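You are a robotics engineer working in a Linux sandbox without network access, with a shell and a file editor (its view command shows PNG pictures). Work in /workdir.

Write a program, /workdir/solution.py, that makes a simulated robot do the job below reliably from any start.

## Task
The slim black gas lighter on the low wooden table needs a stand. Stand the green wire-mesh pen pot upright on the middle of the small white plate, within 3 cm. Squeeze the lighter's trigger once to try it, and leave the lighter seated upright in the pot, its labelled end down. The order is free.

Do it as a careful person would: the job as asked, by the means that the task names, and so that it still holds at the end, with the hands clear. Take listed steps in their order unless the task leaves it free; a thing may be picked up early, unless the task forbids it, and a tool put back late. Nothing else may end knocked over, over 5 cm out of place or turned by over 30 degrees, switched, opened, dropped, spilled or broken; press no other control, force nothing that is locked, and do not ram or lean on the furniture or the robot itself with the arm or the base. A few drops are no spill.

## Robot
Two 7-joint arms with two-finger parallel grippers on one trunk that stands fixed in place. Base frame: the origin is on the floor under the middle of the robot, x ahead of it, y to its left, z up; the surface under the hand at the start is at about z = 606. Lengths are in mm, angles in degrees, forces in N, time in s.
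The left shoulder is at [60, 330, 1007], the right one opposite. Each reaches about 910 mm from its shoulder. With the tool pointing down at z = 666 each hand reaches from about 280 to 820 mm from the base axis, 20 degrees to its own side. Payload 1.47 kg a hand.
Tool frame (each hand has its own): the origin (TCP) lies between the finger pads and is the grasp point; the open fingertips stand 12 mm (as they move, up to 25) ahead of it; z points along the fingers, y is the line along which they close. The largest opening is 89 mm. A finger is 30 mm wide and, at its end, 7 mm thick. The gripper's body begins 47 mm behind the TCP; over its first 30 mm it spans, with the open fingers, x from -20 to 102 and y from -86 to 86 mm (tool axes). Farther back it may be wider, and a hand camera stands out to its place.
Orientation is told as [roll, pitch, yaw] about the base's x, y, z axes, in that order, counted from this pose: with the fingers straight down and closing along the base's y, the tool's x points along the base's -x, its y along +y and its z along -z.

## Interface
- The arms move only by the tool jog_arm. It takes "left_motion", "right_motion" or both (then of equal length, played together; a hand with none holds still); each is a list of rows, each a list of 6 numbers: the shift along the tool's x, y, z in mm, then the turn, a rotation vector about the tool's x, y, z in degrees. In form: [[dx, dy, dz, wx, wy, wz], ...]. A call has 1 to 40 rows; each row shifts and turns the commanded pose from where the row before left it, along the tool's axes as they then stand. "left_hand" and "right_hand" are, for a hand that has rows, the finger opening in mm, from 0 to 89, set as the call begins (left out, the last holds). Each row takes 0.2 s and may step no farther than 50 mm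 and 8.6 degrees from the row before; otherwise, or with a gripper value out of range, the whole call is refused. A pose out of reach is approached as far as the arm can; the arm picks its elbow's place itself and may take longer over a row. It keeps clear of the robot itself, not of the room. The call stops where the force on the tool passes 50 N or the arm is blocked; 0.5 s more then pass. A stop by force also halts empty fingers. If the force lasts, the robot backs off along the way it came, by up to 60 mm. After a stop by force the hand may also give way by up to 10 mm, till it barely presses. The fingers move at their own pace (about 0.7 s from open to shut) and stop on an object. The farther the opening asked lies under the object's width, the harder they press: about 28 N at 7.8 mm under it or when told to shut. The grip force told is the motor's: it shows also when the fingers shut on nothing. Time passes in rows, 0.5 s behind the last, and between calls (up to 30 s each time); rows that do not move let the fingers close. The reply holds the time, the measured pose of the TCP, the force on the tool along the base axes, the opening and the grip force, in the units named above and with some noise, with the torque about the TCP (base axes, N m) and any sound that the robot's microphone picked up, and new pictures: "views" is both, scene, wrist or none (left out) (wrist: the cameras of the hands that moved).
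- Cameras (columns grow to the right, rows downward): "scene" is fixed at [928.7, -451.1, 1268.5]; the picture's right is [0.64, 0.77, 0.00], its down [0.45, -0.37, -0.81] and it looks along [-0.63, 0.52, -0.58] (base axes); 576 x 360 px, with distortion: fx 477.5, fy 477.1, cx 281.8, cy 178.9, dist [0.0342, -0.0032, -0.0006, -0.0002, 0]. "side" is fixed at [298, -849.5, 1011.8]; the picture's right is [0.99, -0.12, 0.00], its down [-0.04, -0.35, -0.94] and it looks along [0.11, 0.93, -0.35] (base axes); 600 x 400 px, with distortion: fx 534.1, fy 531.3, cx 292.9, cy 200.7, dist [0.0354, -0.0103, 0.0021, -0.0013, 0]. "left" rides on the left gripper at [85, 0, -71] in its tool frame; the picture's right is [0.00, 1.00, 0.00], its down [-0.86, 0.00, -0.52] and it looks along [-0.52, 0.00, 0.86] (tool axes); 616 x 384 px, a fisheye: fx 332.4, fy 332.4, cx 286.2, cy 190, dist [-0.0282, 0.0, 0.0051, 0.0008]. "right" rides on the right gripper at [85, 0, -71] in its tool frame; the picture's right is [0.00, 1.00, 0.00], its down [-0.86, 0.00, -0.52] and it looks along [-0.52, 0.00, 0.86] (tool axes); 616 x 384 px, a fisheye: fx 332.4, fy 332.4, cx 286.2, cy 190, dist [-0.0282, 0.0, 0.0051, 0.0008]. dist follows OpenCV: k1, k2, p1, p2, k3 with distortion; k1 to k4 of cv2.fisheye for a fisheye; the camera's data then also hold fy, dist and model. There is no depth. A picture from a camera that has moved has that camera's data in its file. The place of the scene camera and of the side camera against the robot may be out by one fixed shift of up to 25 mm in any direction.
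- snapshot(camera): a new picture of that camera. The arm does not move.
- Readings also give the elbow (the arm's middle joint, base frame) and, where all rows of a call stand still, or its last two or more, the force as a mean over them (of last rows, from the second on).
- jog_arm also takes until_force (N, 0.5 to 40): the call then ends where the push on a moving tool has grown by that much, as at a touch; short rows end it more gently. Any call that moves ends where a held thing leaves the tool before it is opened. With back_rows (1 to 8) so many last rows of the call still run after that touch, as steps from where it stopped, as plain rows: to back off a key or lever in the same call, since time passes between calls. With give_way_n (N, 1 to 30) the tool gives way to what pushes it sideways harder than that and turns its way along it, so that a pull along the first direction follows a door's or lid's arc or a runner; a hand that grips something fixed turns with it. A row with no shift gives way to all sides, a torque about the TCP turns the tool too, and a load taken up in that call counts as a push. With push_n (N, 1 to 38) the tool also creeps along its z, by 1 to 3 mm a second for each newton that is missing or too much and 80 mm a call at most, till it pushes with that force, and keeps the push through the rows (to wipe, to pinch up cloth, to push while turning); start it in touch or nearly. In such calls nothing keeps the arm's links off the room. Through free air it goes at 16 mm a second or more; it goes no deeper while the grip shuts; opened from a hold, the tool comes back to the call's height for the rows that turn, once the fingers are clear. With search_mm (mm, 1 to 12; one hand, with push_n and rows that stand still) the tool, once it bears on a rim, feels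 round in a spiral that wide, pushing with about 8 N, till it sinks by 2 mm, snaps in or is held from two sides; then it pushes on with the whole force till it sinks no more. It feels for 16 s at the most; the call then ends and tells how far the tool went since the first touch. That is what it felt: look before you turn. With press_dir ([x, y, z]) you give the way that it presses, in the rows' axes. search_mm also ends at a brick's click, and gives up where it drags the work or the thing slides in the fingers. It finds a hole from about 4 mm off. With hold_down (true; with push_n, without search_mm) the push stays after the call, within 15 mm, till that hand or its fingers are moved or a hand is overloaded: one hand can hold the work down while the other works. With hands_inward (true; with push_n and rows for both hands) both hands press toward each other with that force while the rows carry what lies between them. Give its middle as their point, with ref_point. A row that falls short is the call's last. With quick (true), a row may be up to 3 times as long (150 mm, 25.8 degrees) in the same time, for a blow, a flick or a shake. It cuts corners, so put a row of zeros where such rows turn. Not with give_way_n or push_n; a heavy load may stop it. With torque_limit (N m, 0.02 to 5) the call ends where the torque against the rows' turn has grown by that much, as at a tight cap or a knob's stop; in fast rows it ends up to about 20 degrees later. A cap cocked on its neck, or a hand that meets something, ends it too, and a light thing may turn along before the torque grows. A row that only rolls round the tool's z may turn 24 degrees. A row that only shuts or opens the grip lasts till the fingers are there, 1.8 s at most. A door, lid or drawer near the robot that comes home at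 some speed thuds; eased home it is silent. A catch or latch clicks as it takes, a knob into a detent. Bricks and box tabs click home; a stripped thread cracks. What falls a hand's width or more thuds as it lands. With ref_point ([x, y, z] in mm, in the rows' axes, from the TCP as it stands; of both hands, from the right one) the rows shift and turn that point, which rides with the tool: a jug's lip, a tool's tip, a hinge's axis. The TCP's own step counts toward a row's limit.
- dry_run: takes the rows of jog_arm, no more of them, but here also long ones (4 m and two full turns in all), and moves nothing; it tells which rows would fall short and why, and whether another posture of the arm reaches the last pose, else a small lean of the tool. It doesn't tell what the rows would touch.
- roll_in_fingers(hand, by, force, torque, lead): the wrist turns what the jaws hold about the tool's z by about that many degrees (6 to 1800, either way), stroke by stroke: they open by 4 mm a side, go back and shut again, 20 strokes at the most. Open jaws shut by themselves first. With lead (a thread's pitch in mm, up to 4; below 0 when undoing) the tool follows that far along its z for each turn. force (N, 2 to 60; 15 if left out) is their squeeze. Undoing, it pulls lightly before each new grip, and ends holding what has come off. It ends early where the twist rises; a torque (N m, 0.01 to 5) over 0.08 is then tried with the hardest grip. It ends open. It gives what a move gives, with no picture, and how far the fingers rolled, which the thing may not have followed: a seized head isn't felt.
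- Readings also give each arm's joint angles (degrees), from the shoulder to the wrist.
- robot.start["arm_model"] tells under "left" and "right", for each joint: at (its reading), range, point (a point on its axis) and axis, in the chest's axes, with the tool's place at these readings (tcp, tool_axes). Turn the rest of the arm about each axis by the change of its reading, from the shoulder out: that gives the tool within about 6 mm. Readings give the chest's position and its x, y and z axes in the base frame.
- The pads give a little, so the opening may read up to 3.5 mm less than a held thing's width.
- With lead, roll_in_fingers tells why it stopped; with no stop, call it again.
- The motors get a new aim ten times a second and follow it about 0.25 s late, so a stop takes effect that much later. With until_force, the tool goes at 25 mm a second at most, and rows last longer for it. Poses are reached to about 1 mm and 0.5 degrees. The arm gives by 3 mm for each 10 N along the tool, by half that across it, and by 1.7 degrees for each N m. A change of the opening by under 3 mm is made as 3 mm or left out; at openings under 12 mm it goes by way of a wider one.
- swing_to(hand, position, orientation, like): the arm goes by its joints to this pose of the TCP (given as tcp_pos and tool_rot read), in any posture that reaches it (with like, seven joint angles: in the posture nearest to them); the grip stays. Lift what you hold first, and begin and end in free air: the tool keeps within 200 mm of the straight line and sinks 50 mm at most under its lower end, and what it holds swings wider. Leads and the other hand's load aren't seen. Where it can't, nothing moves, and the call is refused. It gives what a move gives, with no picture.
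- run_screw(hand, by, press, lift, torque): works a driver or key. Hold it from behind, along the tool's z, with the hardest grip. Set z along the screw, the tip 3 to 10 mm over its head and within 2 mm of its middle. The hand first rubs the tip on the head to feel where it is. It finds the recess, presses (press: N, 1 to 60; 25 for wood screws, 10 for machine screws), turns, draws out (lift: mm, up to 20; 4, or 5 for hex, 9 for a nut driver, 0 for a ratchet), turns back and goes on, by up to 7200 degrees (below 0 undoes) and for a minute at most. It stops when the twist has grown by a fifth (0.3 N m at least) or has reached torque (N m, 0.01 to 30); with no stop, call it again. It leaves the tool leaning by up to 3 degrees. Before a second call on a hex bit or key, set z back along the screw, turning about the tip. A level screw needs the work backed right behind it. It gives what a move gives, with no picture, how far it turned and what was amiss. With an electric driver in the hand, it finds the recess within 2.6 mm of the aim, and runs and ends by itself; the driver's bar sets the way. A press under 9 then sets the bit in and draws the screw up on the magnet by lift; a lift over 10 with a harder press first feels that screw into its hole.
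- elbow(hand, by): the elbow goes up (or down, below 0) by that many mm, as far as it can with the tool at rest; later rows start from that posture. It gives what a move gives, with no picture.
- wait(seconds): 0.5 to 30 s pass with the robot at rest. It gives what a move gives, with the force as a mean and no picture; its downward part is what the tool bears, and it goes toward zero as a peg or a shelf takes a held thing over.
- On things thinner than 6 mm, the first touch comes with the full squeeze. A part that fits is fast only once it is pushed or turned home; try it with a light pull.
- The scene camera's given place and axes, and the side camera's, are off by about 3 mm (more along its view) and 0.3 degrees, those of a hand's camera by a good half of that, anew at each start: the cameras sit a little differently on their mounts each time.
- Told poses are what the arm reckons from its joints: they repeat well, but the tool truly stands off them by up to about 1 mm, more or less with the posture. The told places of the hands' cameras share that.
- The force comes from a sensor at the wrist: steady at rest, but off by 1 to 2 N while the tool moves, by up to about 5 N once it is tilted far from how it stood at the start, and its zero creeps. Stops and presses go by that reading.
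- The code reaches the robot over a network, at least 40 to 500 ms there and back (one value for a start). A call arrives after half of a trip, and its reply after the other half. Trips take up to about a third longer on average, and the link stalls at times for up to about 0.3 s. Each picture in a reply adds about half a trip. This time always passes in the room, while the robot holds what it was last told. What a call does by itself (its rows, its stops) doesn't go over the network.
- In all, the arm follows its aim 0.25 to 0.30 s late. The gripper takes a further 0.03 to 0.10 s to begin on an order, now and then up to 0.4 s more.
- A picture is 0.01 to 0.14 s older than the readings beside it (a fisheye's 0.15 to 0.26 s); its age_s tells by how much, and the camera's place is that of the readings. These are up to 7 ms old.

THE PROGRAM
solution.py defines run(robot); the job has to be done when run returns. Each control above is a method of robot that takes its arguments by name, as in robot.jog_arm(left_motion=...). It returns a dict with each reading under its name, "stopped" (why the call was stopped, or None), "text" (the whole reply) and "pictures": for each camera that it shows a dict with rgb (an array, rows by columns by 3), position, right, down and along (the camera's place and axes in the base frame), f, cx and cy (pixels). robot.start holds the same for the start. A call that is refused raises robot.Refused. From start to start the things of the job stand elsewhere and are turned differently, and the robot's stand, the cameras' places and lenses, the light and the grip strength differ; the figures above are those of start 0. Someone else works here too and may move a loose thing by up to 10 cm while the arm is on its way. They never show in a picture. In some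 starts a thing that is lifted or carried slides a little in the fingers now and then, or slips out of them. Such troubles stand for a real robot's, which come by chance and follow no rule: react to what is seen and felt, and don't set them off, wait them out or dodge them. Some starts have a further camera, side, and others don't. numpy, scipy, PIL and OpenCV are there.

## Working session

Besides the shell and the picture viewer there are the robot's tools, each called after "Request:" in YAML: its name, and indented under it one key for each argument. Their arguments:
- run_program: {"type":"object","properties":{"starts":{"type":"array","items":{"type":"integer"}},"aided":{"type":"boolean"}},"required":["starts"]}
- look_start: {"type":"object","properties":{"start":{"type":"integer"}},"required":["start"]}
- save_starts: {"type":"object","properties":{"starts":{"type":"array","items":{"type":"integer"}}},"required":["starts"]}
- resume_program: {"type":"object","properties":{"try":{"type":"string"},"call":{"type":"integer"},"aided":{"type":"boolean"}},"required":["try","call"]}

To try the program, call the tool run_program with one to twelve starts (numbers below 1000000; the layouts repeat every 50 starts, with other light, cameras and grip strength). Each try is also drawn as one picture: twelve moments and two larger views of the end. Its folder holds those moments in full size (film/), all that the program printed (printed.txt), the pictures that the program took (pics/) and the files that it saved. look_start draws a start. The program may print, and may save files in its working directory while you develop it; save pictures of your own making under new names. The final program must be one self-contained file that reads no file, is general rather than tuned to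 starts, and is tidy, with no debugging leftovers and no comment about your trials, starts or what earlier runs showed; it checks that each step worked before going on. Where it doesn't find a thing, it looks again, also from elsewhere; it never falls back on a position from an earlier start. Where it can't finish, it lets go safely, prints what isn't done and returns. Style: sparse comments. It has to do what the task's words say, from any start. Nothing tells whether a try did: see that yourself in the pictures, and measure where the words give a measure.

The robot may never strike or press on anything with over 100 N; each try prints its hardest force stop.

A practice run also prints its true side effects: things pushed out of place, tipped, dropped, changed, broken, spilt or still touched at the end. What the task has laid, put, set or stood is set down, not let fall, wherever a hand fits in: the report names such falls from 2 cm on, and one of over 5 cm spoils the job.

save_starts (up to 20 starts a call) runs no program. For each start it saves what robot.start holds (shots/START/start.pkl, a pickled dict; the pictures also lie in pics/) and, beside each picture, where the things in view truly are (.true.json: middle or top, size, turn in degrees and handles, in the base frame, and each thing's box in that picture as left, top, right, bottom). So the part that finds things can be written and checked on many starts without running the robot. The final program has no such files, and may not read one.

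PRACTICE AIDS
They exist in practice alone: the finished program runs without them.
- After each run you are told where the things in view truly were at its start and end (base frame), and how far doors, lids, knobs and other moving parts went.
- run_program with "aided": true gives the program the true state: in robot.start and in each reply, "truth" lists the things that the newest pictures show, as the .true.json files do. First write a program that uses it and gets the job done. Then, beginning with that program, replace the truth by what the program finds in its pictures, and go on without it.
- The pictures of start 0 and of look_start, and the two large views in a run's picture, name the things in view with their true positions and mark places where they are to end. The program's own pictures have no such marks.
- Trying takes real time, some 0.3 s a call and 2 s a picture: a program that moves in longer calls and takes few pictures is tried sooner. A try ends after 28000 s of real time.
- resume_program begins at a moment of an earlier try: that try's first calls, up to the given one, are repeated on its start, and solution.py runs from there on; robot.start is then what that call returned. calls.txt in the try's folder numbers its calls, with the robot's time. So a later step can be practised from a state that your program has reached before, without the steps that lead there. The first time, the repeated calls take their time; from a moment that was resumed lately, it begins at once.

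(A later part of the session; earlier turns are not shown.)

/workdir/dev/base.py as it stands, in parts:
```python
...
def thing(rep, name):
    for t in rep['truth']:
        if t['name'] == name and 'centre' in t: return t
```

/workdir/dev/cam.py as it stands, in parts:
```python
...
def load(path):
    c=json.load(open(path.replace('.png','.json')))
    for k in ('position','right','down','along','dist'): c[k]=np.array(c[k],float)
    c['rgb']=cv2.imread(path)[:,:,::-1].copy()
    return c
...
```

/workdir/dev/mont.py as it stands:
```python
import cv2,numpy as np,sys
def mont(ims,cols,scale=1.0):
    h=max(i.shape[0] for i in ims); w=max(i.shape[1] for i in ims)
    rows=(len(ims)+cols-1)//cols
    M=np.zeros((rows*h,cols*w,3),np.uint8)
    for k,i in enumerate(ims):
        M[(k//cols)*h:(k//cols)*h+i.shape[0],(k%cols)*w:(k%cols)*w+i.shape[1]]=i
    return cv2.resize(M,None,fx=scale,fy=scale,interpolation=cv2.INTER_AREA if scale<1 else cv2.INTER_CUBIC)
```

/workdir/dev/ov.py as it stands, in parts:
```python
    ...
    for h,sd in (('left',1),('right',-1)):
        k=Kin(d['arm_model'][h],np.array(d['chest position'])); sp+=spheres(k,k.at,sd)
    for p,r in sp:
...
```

View /workdir/v/a.png

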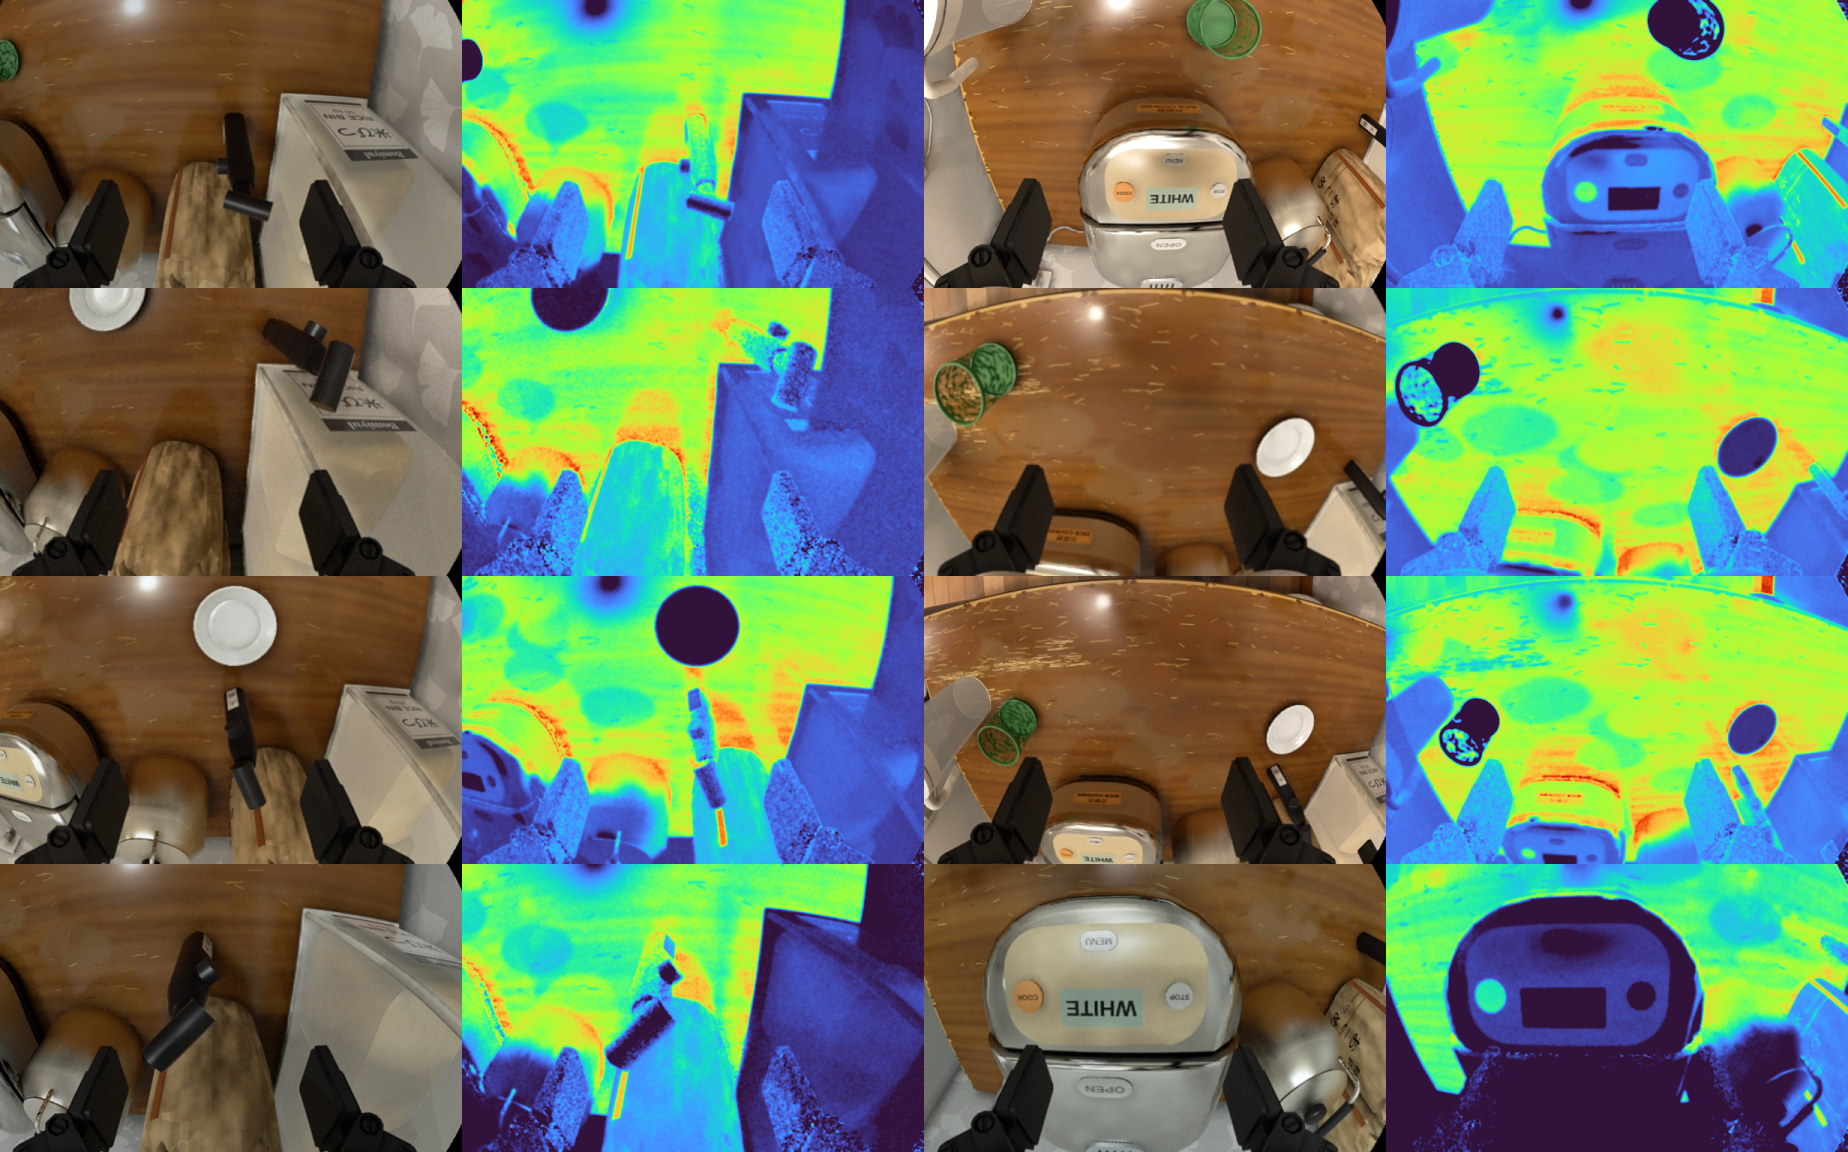

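```bash
cd /workdir; mkdir -p src; cat > src/a_geom.py <<'E'
"""Stand the pen pot on the plate, seat the lighter in it, and squeeze its trigger once."""
from itertools import product
from types import SimpleNamespace

import cv2
import numpy as np
from scipy import ndimage
from scipy.spatial.transform import Rotation

TABLE = 606.0
HANDS = ("left", "right")
OTHER = {"left": "right", "right": "left"}
UP = np.array([0.0, 0.0, 1.0])


class Retry(Exception):
    """A step went wrong; look again and go on from what is seen."""


class GiveUp(Exception):
    """The job cannot be finished."""


# ---------------------------------------------------------------- poses

def shift(x=0.0, y=0.0, z=0.0):
    pose = np.eye(4)
    pose[:3, 3] = x, y, z
    return pose


def turn(axis, degrees):
    pose = np.eye(4)
    pose[:3, :3] = Rotation.from_rotvec(np.radians(degrees) * np.asarray(axis, float)).as_matrix()
    return pose


DOWN = turn([0, 1, 0], 180)


def tool(point, heading, tilt):
    """Fingers down, then leant by tilt toward the heading; they close level."""
    return shift(*point) @ turn(UP, heading) @ turn([0, 1, 0], -tilt) @ DOWN


def apply(pose, points):
    return points @ np.swapaxes(pose[..., :3, :3], -1, -2) + pose[..., None, :3, 3]


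def unit(v):
    return v / (np.linalg.norm(v, axis=-1, keepdims=True) + 1e-9)


def difference(a, b):
    """Shift and rotation vector, in base axes, that lead from pose a to pose b."""
    spin = b[..., :3, :3] @ np.swapaxes(a[..., :3, :3], -1, -2)
    return b[..., :3, 3] - a[..., :3, 3], Rotation.from_matrix(spin).as_rotvec()


def gap(a, b):
    move, spin = difference(a, b)
    return np.linalg.norm(move, axis=-1), np.degrees(np.linalg.norm(spin, axis=-1))


def between(a, b, share):
    move, spin = difference(a, b)
    pose = a.copy()
    pose[..., :3, 3] += move * share
    pose[..., :3, :3] = Rotation.from_rotvec(spin * share).as_matrix() @ a[..., :3, :3]
    return pose


def lean(pose):
    return np.degrees(np.arccos(np.clip(pose[2, 2], -1, 1)))


def upright(pose):
    """The pose, turned about its origin the shortest way till its z points up."""
    result = turn(unit(np.cross(pose[:3, 2], UP)), lean(pose)) @ pose
    result[:3, 3] = pose[:3, 3]
    return result


def yaw(pose):
    level = upright(pose)
    return np.degrees(np.arctan2(level[1, 0], level[0, 0]))


def apart(a, b):
    return np.hypot(*(a[:2, 3] - b[:2, 3]))


# ---------------------------------------------------------------- the things

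def ring(rx, ry, z, power=2.0):
    angle = np.linspace(0, 2 * np.pi, 32, endpoint=False)
    x, y = (np.sign(v) * np.abs(v) ** (2 / power) for v in (np.cos(angle), np.sin(angle)))
    return np.stack([rx * x, ry * y, np.full_like(x, z)], 1)


def cylinder(radius, low, high):
    return np.vstack([ring(radius, radius, low), ring(radius, radius, high)])


# Each thing's origin is the middle of its foot. The lighter's trigger faces its -y.
TRIGGER_Z, TRIGGER_Y, NOZZLE_Z = 125.0, -7.0, 195.0
POT_SEAT, POT_FLOOR = 7.0, 4.0
LIGHTER = SimpleNamespace(
    name="lighter", height=215.0, radius=17.0,
    parts=[np.vstack([ring(17.5, 17.5, 0, 3.2), ring(15.5, 17, 140, 3.2), ring(11.5, 12.5, 165, 3.2)]),
           cylinder(8.5, 160, 192),
           apply(shift(0, 2, NOZZLE_Z) @ turn([1, 0, 0], -65), cylinder(10.8, -25, 25)),
           apply(shift(z=TRIGGER_Z) @ turn([1, 0, 0], 90), cylinder(10.5, 10, 31))],
    balls=np.array([[0, 0, z, 19] for z in range(19, 165, 28)]
                   + [[0, -21, 125, 12], [0, -12, 188, 14], [0, 16, 201, 14]], float))
POT = SimpleNamespace(
    name="pot", height=98.0, radius=40.0, parts=[cylinder(40, 0, 98)],
    balls=np.array([[*p, 18] for z in (18, 50, 82) for p in ring(24, 24, z)[::4]]))
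PLATE = SimpleNamespace(
    name="plate", height=20.0, radius=58.5, parts=[cylinder(58.5, 19, 20)],
    balls=np.array([[*p, 22] for p in ring(40, 40, -2)[::4]]))
THINGS = (POT, PLATE, LIGHTER)


# ---------------------------------------------------------------- the arms

def fingertip(opening):
    """How far the fingertips stand ahead of the TCP."""
    return 25.6 - 55 + np.sqrt(55 ** 2 - (opening / 2 - 8.1) ** 2)


def hand_balls(opening):
    """Balls [x, y, z, radius] that cover the gripper; the first six are its fingers."""
    y, tip = opening / 2, fingertip(opening)
    pairs = [[0, y + 3, tip - 10, 13], [0, y + 9, tip - 38, 17], [0, y + 26, tip - 68, 17],
             [0, 28, -70, 27], [0, 18, -115, 36]]
    single = [[0, 0, -160, 45], [0, 0, -205, 42], [0, 0, -250, 43],
              [-42, 0, -105, 26], [92, 0, -82, 24], [60, 0, -112, 14]]
    return np.array([[x, s * y, z, r] for x, y, z, r in pairs for s in (1, -1)] + single, float)


class Arm:
    """Kinematics of one arm, for many postures at once."""

    def __init__(self, name, start):
        model, chest = start["arm_model"][name], np.array(start["chest position"])
        self.side = 1 if name == "left" else -1
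        self.zero, self.limits = np.radians(model["at"]), np.radians(model["range"])
        self.limits[3] = np.radians([32, 165])
        self.points, self.axes = np.array(model["point"]) + chest, unit(np.array(model["axis"]))
        self.tcp = shift(*(np.array(model["tcp"]) + chest))
        self.tcp[:3, :3] = Rotation.from_matrix(np.array(model["tool_axes"]).T).as_matrix()

    def forward(self, q):
        pose = np.tile(np.eye(4), (len(q), 1, 1))
        points, axes = [], []
        for point, axis, angle in zip(self.points, self.axes, (q - self.zero).T):
            points.append(pose[:, :3, :3] @ point + pose[:, :3, 3])
            axes.append(pose[:, :3, :3] @ axis)
            joint = np.tile(np.eye(4), (len(q), 1, 1))
            joint[:, :3, :3] = Rotation.from_rotvec(angle[:, None] * axis).as_matrix()
            joint[:, :3, 3] = point - joint[:, :3, :3] @ point
            pose = pose @ joint
        return pose @ self.tcp, np.stack(points, 1), np.stack(axes, 1)

    def solve(self, q, goal, rounds):
        """Least joint motion toward the goal, as the robot's own control does it."""
        for _ in range(rounds):
            pose, points, axes = self.forward(q)
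            move, spin = difference(pose, goal)
            rates = np.concatenate([np.cross(axes, pose[:, None, :3, 3] - points) / 400, axes], 2)
            square = np.swapaxes(rates, 1, 2) @ rates + 1e-3 * np.eye(6)
            step = (rates @ np.linalg.solve(square, np.hstack([move / 400, spin])[..., None]))[..., 0]
            q = q + step / np.maximum(1, np.abs(step).max(1, keepdims=True) / 0.5)
        return q

    def postures(self, goals):
        """Several postures for each goal, and the goal's index for each."""
        seeds = np.radians([[-swivel * 0.8, 20, swivel, 115, roll, 55, 0]
                            for swivel, roll in ((-35, 20), (0, 0), (30, -15), (60, -35), (0, -80), (0, 80))])
        index = np.repeat(np.arange(len(goals)), len(seeds))
        goals, q = goals[index], np.tile(seeds, (len(goals), 1))
        reach = goals[:, :3, 3] - 230 * goals[:, :3, 2] - self.points[0]
        q[:, 0] -= self.side * np.arctan2(reach[:, 1], reach[:, 0])
        q[:, 6] += np.sum(difference(self.forward(q)[0], goals)[1] * self.forward(q)[2][:, 6], 1)
        q = self.solve(q, goals, 14)
        return (q + np.pi) % (2 * np.pi) - np.pi, index

    def balls(self, q, opening):
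        """TCP poses, and centres and radii of balls that cover the hand and the arm."""
        pose, points, axes = self.forward(q)
        shoulder, upper, elbow, wrist = (points[:, i] for i in (1, 2, 3, 4))
        out, bend = axes[:, 3] * self.side, axes[:, 5] * self.side
        back = axes[:, 4] * self.side
        links = [(wrist, 45), (wrist + 65 * bend, 48), (wrist + 65 * back + 50 * bend, 46),
                 (wrist + 125 * back + 15 * bend, 45), (wrist + 190 * back, 48),
                 (wrist + 250 * back + 30 * out, 52), (wrist + 320 * back + 80 * out, 55),
                 (elbow + 80 * out, 55), (elbow - 10 * out, 55), (0.3 * shoulder + 0.7 * upper, 58)]
        hand = hand_balls(opening)
        centres = np.concatenate([apply(pose, hand[:, :3]), np.stack([c for c, _ in links], 1)], 1)
        return pose, centres, np.r_[hand[:, 3], [r for _, r in links]]
E
cat > src/b_vision.py <<'E'


# ---------------------------------------------------------------- seeing

def finger_shapes(opening):
    """Convex point sets, in tool axes, round what the hand camera sees of its own fingers."""
    y, tip = opening / 2, fingertip(opening)
    boxes = [[(15, y, y + 8, tip), (15, y, y + 9, tip - 20)],
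             [(16, y, y + 13, tip - 14), (16, y - 2, y + 21, tip - 48)],
             [(17, y - 3, y + 21, tip - 36), (17, 0, y + 45, -62)]]
    return [np.array([[sx * x, side * v, z] for x, low, high, z in box for sx in (1, -1) for v in (low, high)])
            for box in boxes for side in (1, -1)]


class View:
    """A hand camera's picture. Its maps are +1 on a colour, -1 off it and 0 where hidden."""

    def __init__(self, picture, shapes, balls):
        self.eye = np.array(picture["position"], float)
        self.axes = np.array([picture["right"], picture["down"], picture["along"]], float)
        self.focal = np.array([picture["f"], picture["fy"]])
        self.centre = np.array([picture["cx"], picture["cy"]])
        self.dist = np.array(picture["dist"])
        rgb = cv2.GaussianBlur(np.asarray(picture["rgb"], np.float32), (0, 0), 0.7)
        self.size = rgb.shape[:2]
        rows, columns = np.indices(self.size)
        self.open = np.hypot(columns - self.centre[0], rows - self.centre[1]) < 1.03 * self.focal[0]
        self.open &= ~self.cover(shapes, balls, 4)
        self.maps = self.colours(rgb)

    def colours(self, rgb):
        red, green, blue = cv2.split(rgb)
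        soft = cv2.GaussianBlur(rgb, (0, 0), 1.0) + 4
        warmth = np.log(soft[..., 0] / soft[..., 1])
        wood = self.open & (warmth > np.percentile(warmth[self.open], 80) - 0.15)
        level, tint = np.median(red[wood]), np.median(warmth[wood])
        grey = np.clip((tint - 0.2 - warmth) / 0.15, 0, 1)

        leaf = (green - np.maximum(red, blue)) / (green + 25)
        mesh = cv2.morphologyEx((leaf > 0.14).astype(np.uint8), cv2.MORPH_CLOSE, disc(7))
        mesh = cv2.morphologyEx(ndimage.binary_fill_holes(mesh).astype(np.uint8), cv2.MORPH_OPEN, disc(1))
        pot = np.maximum(np.clip((leaf - 0.14) / 0.14, -1, 1), 2.0 * cv2.erode(mesh, disc(1)) - 1)
        lighter = np.clip((0.47 + 0.3 * grey - red / level) / 0.15, -1, 1)
        plate = np.clip((blue / level - 0.7) / 0.3, -1, 1)
        plate[cv2.dilate(mesh, disc(2)) > 0] = 0
        lighter[(cv2.dilate((leaf > 0.1).astype(np.uint8), disc(1)) > 0)] = 0
        bare = np.where((warmth > tint - 0.19) & (red > 0.3 * level), 1.0, -1.0)
        maps = {"pot": pot, "plate": plate, "lighter": lighter, "table": bare}
        return {name: (values * self.open).astype(np.float32) for name, values in maps.items()}

    def project(self, points):
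        x, y, z = np.moveaxis((points - self.eye) @ self.axes.T, -1, 0)
        radius = np.hypot(x, y) + 1e-9
        angle = np.minimum(np.arctan2(radius, z), 1.5)
        bent = angle * np.polyval([*self.dist[::-1], 1], angle ** 2) / radius
        return np.stack([x * bent, y * bent], -1) * self.focal + self.centre

    def sample(self, image, points):
        pixels = np.moveaxis(self.project(points)[..., ::-1], -1, 0)
        return ndimage.map_coordinates(image, pixels, order=1, output=np.float32)

    def cover(self, shapes, balls, margin):
        """Mask of the pixels that convex point sets and balls cover."""
        shapes = [np.linspace(s[:, None], s[None, ::max(1, len(s) // 8)], 5).reshape(-1, 3) for s in shapes]
        for *centre, radius in balls:
            if (centre - self.eye) @ self.axes[2] > radius:
                shapes.append(centre + ring(radius, radius, 0) @ facing(centre - self.eye))
        mask = np.zeros(self.size, np.uint8)
        for shape in shapes:
            cv2.fillConvexPoly(mask, cv2.convexHull(np.round(self.project(shape)).astype(np.int32)), 1)
        return cv2.dilate(mask, disc(margin)) > 0


def disc(radius):
    return cv2.getStructuringElement(cv2.MORPH_ELLIPSE, (2 * radius + 1,) * 2)


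def facing(direction):
    """Three axes, as rows, the last of which is the direction."""
    along = unit(direction)
    right = unit(np.cross(along, [0.31, 0.87, 0.38]))
    return np.array([right, np.cross(along, right), along])


def outline(thing, pose, eye, spacing):
    """Points on the thing's silhouette as seen from eye, and their outward directions."""
    parts = [apply(pose, part) for part in thing.parts]
    axes = facing(apply(pose, UP[None] * thing.height * 0.6)[0] - eye)

    def flat(points):
        local = (points - eye) @ axes.T
        return local[:, :2] / np.maximum(local[:, 2:], 1)

    rims = [part[cv2.convexHull(flat(part).astype(np.float32) * 1e3, returnPoints=False)[:, 0]]
            for part in parts]
    points, normals = [], []
    for rim in rims:
        edges = np.roll(rim, -1, 0) - rim
        across = np.cross(edges, unit(rim - eye))
        ends = np.cumsum(np.linalg.norm(across, axis=1)) + 1e-6
        places = np.arange(spacing / 2, ends[-1], spacing)
        edge = np.searchsorted(ends, places)
        share = 1 - (ends[edge] - places) / np.diff(ends, prepend=0)[edge]
        found = rim[edge] + edges[edge] * share[:, None]
        shown = np.ones(len(found), bool)
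        for other in rims:
            if other is not rim:
                walls = unit(np.cross(np.roll(other, -1, 0) - other, other - eye))
                shown &= ((found - eye) @ walls.T).max(1) > 1.0
        points.append(found[shown])
        normals.append(unit(across[edge])[shown])
    return np.vstack(points), np.vstack(normals)


def edges_near(thing, pose, view, reach):
    """For each outline point: how far out the picture's edge lies, and how plain it is."""
    points, normals = outline(thing, pose, view.eye, 3.0)
    pixel = np.linalg.norm(points - view.eye, axis=1) / view.focal[0]
    steps = np.linspace(-1, 1, 33)
    span = np.maximum(reach, 4 * pixel)
    values = view.sample(view.maps[thing.name],
                         points[:, None] + (span[:, None] * steps)[..., None] * normals[:, None])
    inner = ndimage.uniform_filter1d(values, 7, axis=1, mode="nearest")
    plain = np.minimum(inner[:, 1:-7], -inner[:, 8:])
    before, after = values[:, 4:-4], values[:, 5:-3]
    plain = np.where((before > 0) & (after <= 0), plain, 0)
    best = np.argmax(plain * (1 - 0.6 * np.abs(steps[4:-4])), 1)
    rows = np.arange(len(points))
    part = before[rows, best] / np.maximum(before[rows, best] - after[rows, best], 1e-6)
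    offset = (steps[4 + best] + np.clip(part, 0, 1) / 16) * span
    visible = (np.abs(values[:, 10:-10]) > 0).all(1)
    return points, normals, pixel, offset, np.clip(2 * plain[rows, best], 0, 1), visible


def fit(thing, pose, views, freedom, reach=14.0):
    """Pull the thing's outline onto the pictures' edges.

    freedom holds, as rows, the motions allowed: shift and turn about the thing's middle, in base axes.
    """
    for span in np.geomspace(reach, 4.0, 9):
        middle = apply(pose, UP[None] * thing.height / 2)[0]
        rows, misses, weights = [], [], []
        for view in views:
            points, normals, pixel, offset, plain, _ = edges_near(thing, pose, view, span)
            rows.append(np.hstack([normals, np.cross(points - middle, normals) / 100]) @ freedom.T)
            misses.append(offset)
            weights.append(plain / (0.5 + pixel) ** 2)
        rows, misses, weights = np.vstack(rows), np.concatenate(misses), np.concatenate(weights)
        step = np.zeros(len(freedom))
        for scale in (span, span / 2.5):
            weighted = rows.T * weights / (1 + ((misses - rows @ step) / scale) ** 2) ** 2
            step = np.linalg.solve(weighted @ rows + 0.03 * np.eye(len(freedom)), weighted @ misses)
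        move, spin = np.split(step @ freedom, 2)
        pose = shift(*(middle + move)) @ turn(spin / 100, np.degrees(1)) @ shift(*-middle) @ pose

    hits = seen = 0
    for view in views:
        _, _, pixel, offset, plain, visible = edges_near(thing, pose, view, 5.0)
        hits += np.sum(visible * plain * np.exp(-(offset / (1.5 + pixel)) ** 4))
        seen += np.sum(visible)
    return SimpleNamespace(pose=pose, hits=hits, quality=hits / (seen + 12))


SLIDE, STAND, FREE = np.eye(6)[:2], np.eye(6)[[0, 1, 5]], np.eye(6)


def search(thing, attitudes, views, count):
    """Likely poses of the thing on the table, among the attitudes shifted about."""
    tile = np.array([[x, y, 0] for x, y in product(np.arange(-45.5, 49, 7), repeat=2)])
    scores, poses = [], []
    for attitude, x, y in product(attitudes, range(230, 830, 98), range(-540, 540, 98)):
        pose = shift(x, y) @ attitude
        middles = apply(pose, UP[None] * thing.height * 0.48) + tile
        looks = np.array([view.sample(view.maps[thing.name], middles) for view in views])
        offsets = tile[looks.max(0) > 0.3]
        if not len(offsets):
            continue
        score = 0
        for view in views:
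            points, normals = outline(thing, pose, view.eye, 14.0)
            inside, outside = (view.sample(view.maps[thing.name], offsets[:, None] + points + side * normals)
                               for side in (-7, 7))
            score = score + np.maximum(np.minimum(inside, -outside), 0).mean(1)
        scores.append(score.max())
        poses.append(shift(*offsets[score.argmax()]) @ pose)
    return [poses[i] for i in np.argsort(scores)[::-1][:count]]


def best_of(fits):
    return max(fits, key=lambda f: f.hits * f.quality, default=SimpleNamespace(pose=None, hits=0, quality=0))


def find_standing(thing, views, level=TABLE):
    freedom = STAND if thing is LIGHTER else SLIDE
    found = best_of(fit(thing, pose, views, SLIDE) for pose in search(thing, [shift(z=level)], views, 4))
    if thing is LIGHTER and found.hits:
        found = best_of(fit(thing, found.pose @ turn(UP, angle), views, freedom) for angle in range(0, 360, 45))
    return found
E
cat > dev/tv.py <<'E'
import sys,pickle,json,glob,time; sys.path.insert(0,'dev')
from mont import *
exec(open('src/a_geom.py').read()+open('src/b_vision.py').read())
def tcp(rep,h):
    T=shift(*rep[h+'_tcp_pos']); T[:3,:3]=Rotation.from_euler('xyz',rep[h+'_tool_rot'],degrees=True).as_matrix(); return T@DOWN
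def mkview(rep,h,arms):
    o=OTHER[h]; _,c,r=arms[o].balls(np.radians([rep[o+'_joint angles']]),rep[o+'_width'])
    return View(rep['pictures'][h],[apply(tcp(rep,h),s) for s in finger_shapes(rep[h+'_width'])],np.c_[c[0],r+6])
def draw(v,rgb,items,sc=1):
    im=np.ascontiguousarray(rgb[:,:,::-1]).copy(); im[~v.open]=im[~v.open]//2+[70,0,70]
    im=cv2.resize(im,None,fx=sc,fy=sc,interpolation=cv2.INTER_CUBIC)
    for th,T in items:
        if T is None: continue
        p,n=outline(th,T,v.eye,3.)
        for u in (v.project(p)+.5)*sc-.5: cv2.circle(im,(int(u[0]*8),int(u[1]*8)),6,(0,255,255),-1,cv2.LINE_AA,3)
    return im
NAMES={'pot':'pen pot','plate':'small plate','lighter':'gas lighter'}
if __name__=='__main__':
  ims=[]
  for s in range(30):
    d=pickle.load(open(f'shots/{s}/start.pkl','rb')); arms={h:Arm(h,d) for h in HANDS}
    T={t['name']:t for f in glob.glob(f'shots/{s}/pics/*.true.json') for t in json.load(open(f))['things'] if 'centre' in t}
    t0=time.time(); vs=[mkview(d,h,arms) for h in HANDS]; out=[]; items=[]
    for th in THINGS:
        f=find_standing(th,vs); t=T[NAMES[th.name]]; items.append((th,f.pose))
        if f.pose is None: out.append('none'); continue
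        c=apply(f.pose,np.array([[0,2 if th is LIGHTER else 0,0.]]))[0]
        out.append('%s %6.1f %6.1f q%.2f h%3.0f'%(th.name[:3],*(c-t['centre'])[:2],f.quality,f.hits)+(' yaw %5.1f'%((yaw(f.pose)-t['yaw']+180)%360-180) if th is LIGHTER else ''))
    print(s,' | '.join(out),'%.1fs'%(time.time()-t0))
    if s in (3,10,28): ims+=[draw(v,d['pictures'][h]['rgb'],items) for v,h in zip(vs,HANDS)]
  cv2.imwrite('v/a.png',mont(ims,3))
E
python3 dev/tv.py
```

```text
0 none | pla    2.4   -1.1 q0.64 h114 | lig    1.0    0.6 q0.69 h162 yaw  -1.1 0.6s
1 pot    0.9    0.8 q0.76 h110 | pla    0.8   -0.9 q0.62 h148 | lig   -0.8   -0.9 q0.83 h176 yaw   0.6 0.6s
2 pot    0.2   -0.9 q0.68 h108 | pla   -0.6   -4.1 q0.61 h148 | lig   -1.4   -0.6 q0.71 h140 yaw  -2.5 0.6s
3 pot   -1.5   -0.8 q0.80 h109 | pla  311.1  612.1 q0.18 h 27 | lig   -1.6    0.4 q0.69 h144 yaw   0.5 0.6s
4 pot   -1.5   -3.7 q0.61 h108 | pla    1.6   -1.4 q0.69 h 95 | lig -272.4 -421.0 q0.32 h 33 yaw -48.2 0.7s
5 none | pla    2.0   -2.5 q0.68 h126 | lig   -1.5   -2.2 q0.74 h128 yaw  -1.4 0.6s
6 pot   -0.2   -0.3 q0.70 h 81 | pla   -2.8   -2.8 q0.56 h122 | lig    1.6    2.8 q0.60 h131 yaw  -7.3 0.6s
7 pot   -1.9   -1.1 q0.58 h 45 | pla   -3.7    0.9 q0.59 h140 | lig   -0.1   -0.8 q0.72 h167 yaw  -3.0 0.7s
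8 pot    1.0   -1.7 q0.66 h 77 | pla  263.6  396.7 q0.22 h 26 | lig  394.1 -368.0 q0.07 h 13 yaw -49.9 0.7s
9 none | pla   -2.0   -0.9 q0.68 h163 | lig   -3.1   -1.5 q0.74 h198 yaw  -4.9 0.6s
10 pot   -3.6   -2.9 q0.40 h 51 | pla   -8.3   -6.5 q0.65 h112 | lig   -1.6   -0.2 q0.67 h145 yaw  -0.0 0.6s
11 pot   -0.2   -0.9 q0.54 h 81 | pla   -4.3   -1.8 q0.66 h148 | lig   -1.1    0.3 q0.72 h142 yaw   2.9 0.6s
12 pot   -2.7   -0.5 q0.66 h139 | pla   -0.0   -0.5 q0.53 h101 | lig   -3.7    0.2 q0.70 h179 yaw  -8.7 0.6s
13 none | pla   -1.8   -1.6 q0.65 h129 | lig  276.8 -383.6 q0.16 h 38 yaw -152.3 0.6s
14 pot   -2.3   -4.2 q0.57 h 20 | pla   -4.1   -1.2 q0.51 h119 | lig   -2.7    3.0 q0.74 h169 yaw  10.7 0.6s
15 none | pla    2.4    0.8 q0.65 h 83 | lig    3.3   -0.4 q0.63 h178 yaw  -4.8 0.6s
16 pot    1.1    0.5 q0.88 h 97 | pla  310.7  233.7 q0.17 h 26 | lig    2.6   -4.6 q0.69 h155 yaw  -6.6 0.6s
17 pot   -2.0   -5.3 q0.53 h 47 | pla  300.0  258.5 q0.21 h 37 | lig  374.0  143.5 q0.19 h 59 yaw -11.9 0.7s
18 pot   -2.7   -1.2 q0.55 h125 | pla   -3.7    4.1 q0.53 h127 | lig    2.1    4.1 q0.74 h166 yaw   8.4 0.7s
19 none | pla   -4.3    1.2 q0.48 h 61 | lig   -0.6   -0.8 q0.79 h101 yaw  -3.1 0.6s
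20 none | pla    2.5    1.4 q0.72 h 87 | lig    0.0    1.0 q0.71 h184 yaw   0.2 0.6s
21 pot    2.9   -1.2 q0.85 h129 | pla    2.3   -3.4 q0.49 h 62 | lig    3.3   -3.7 q0.50 h 94 yaw 177.0 0.6s
22 pot   -1.2    0.3 q0.75 h 36 | pla   -1.4   -4.5 q0.60 h 69 | lig   -0.7    0.2 q0.77 h200 yaw   1.9 0.6s
23 pot   -1.9   -0.1 q0.29 h 35 | pla   -3.4   -2.2 q0.48 h 63 | lig   -1.5   -2.6 q0.73 h178 yaw  -0.0 0.6s
24 pot    0.8   -3.4 q0.44 h 57 | pla   -2.4   -2.1 q0.61 h144 | lig   -0.8   -0.7 q0.73 h124 yaw  -4.2 0.7s
25 pot    0.6   -1.0 q0.75 h 94 | pla   -1.9   -2.5 q0.60 h103 | lig   -0.9    0.6 q0.80 h208 yaw   3.1 0.7s
26 pot   -1.4   -1.2 q0.80 h 83 | pla   -5.4    0.1 q0.54 h124 | lig   -2.0    0.0 q0.84 h202 yaw   1.9 0.6s
27 pot   26.6   12.1 q0.04 h  4 | pla   -3.9   -0.2 q0.56 h132 | lig   -3.5   -3.3 q0.67 h162 yaw   0.4 0.6s
28 none | pla  336.6  455.3 q0.19 h 24 | lig   -1.6    0.7 q0.66 h111 yaw   0.0 0.6s
29 pot   -1.2   -0.1 q0.85 h101 | pla   -2.0   -6.3 q0.44 h 51 | lig    0.5    1.7 q0.69 h162 yaw  -4.3 0.6s
```

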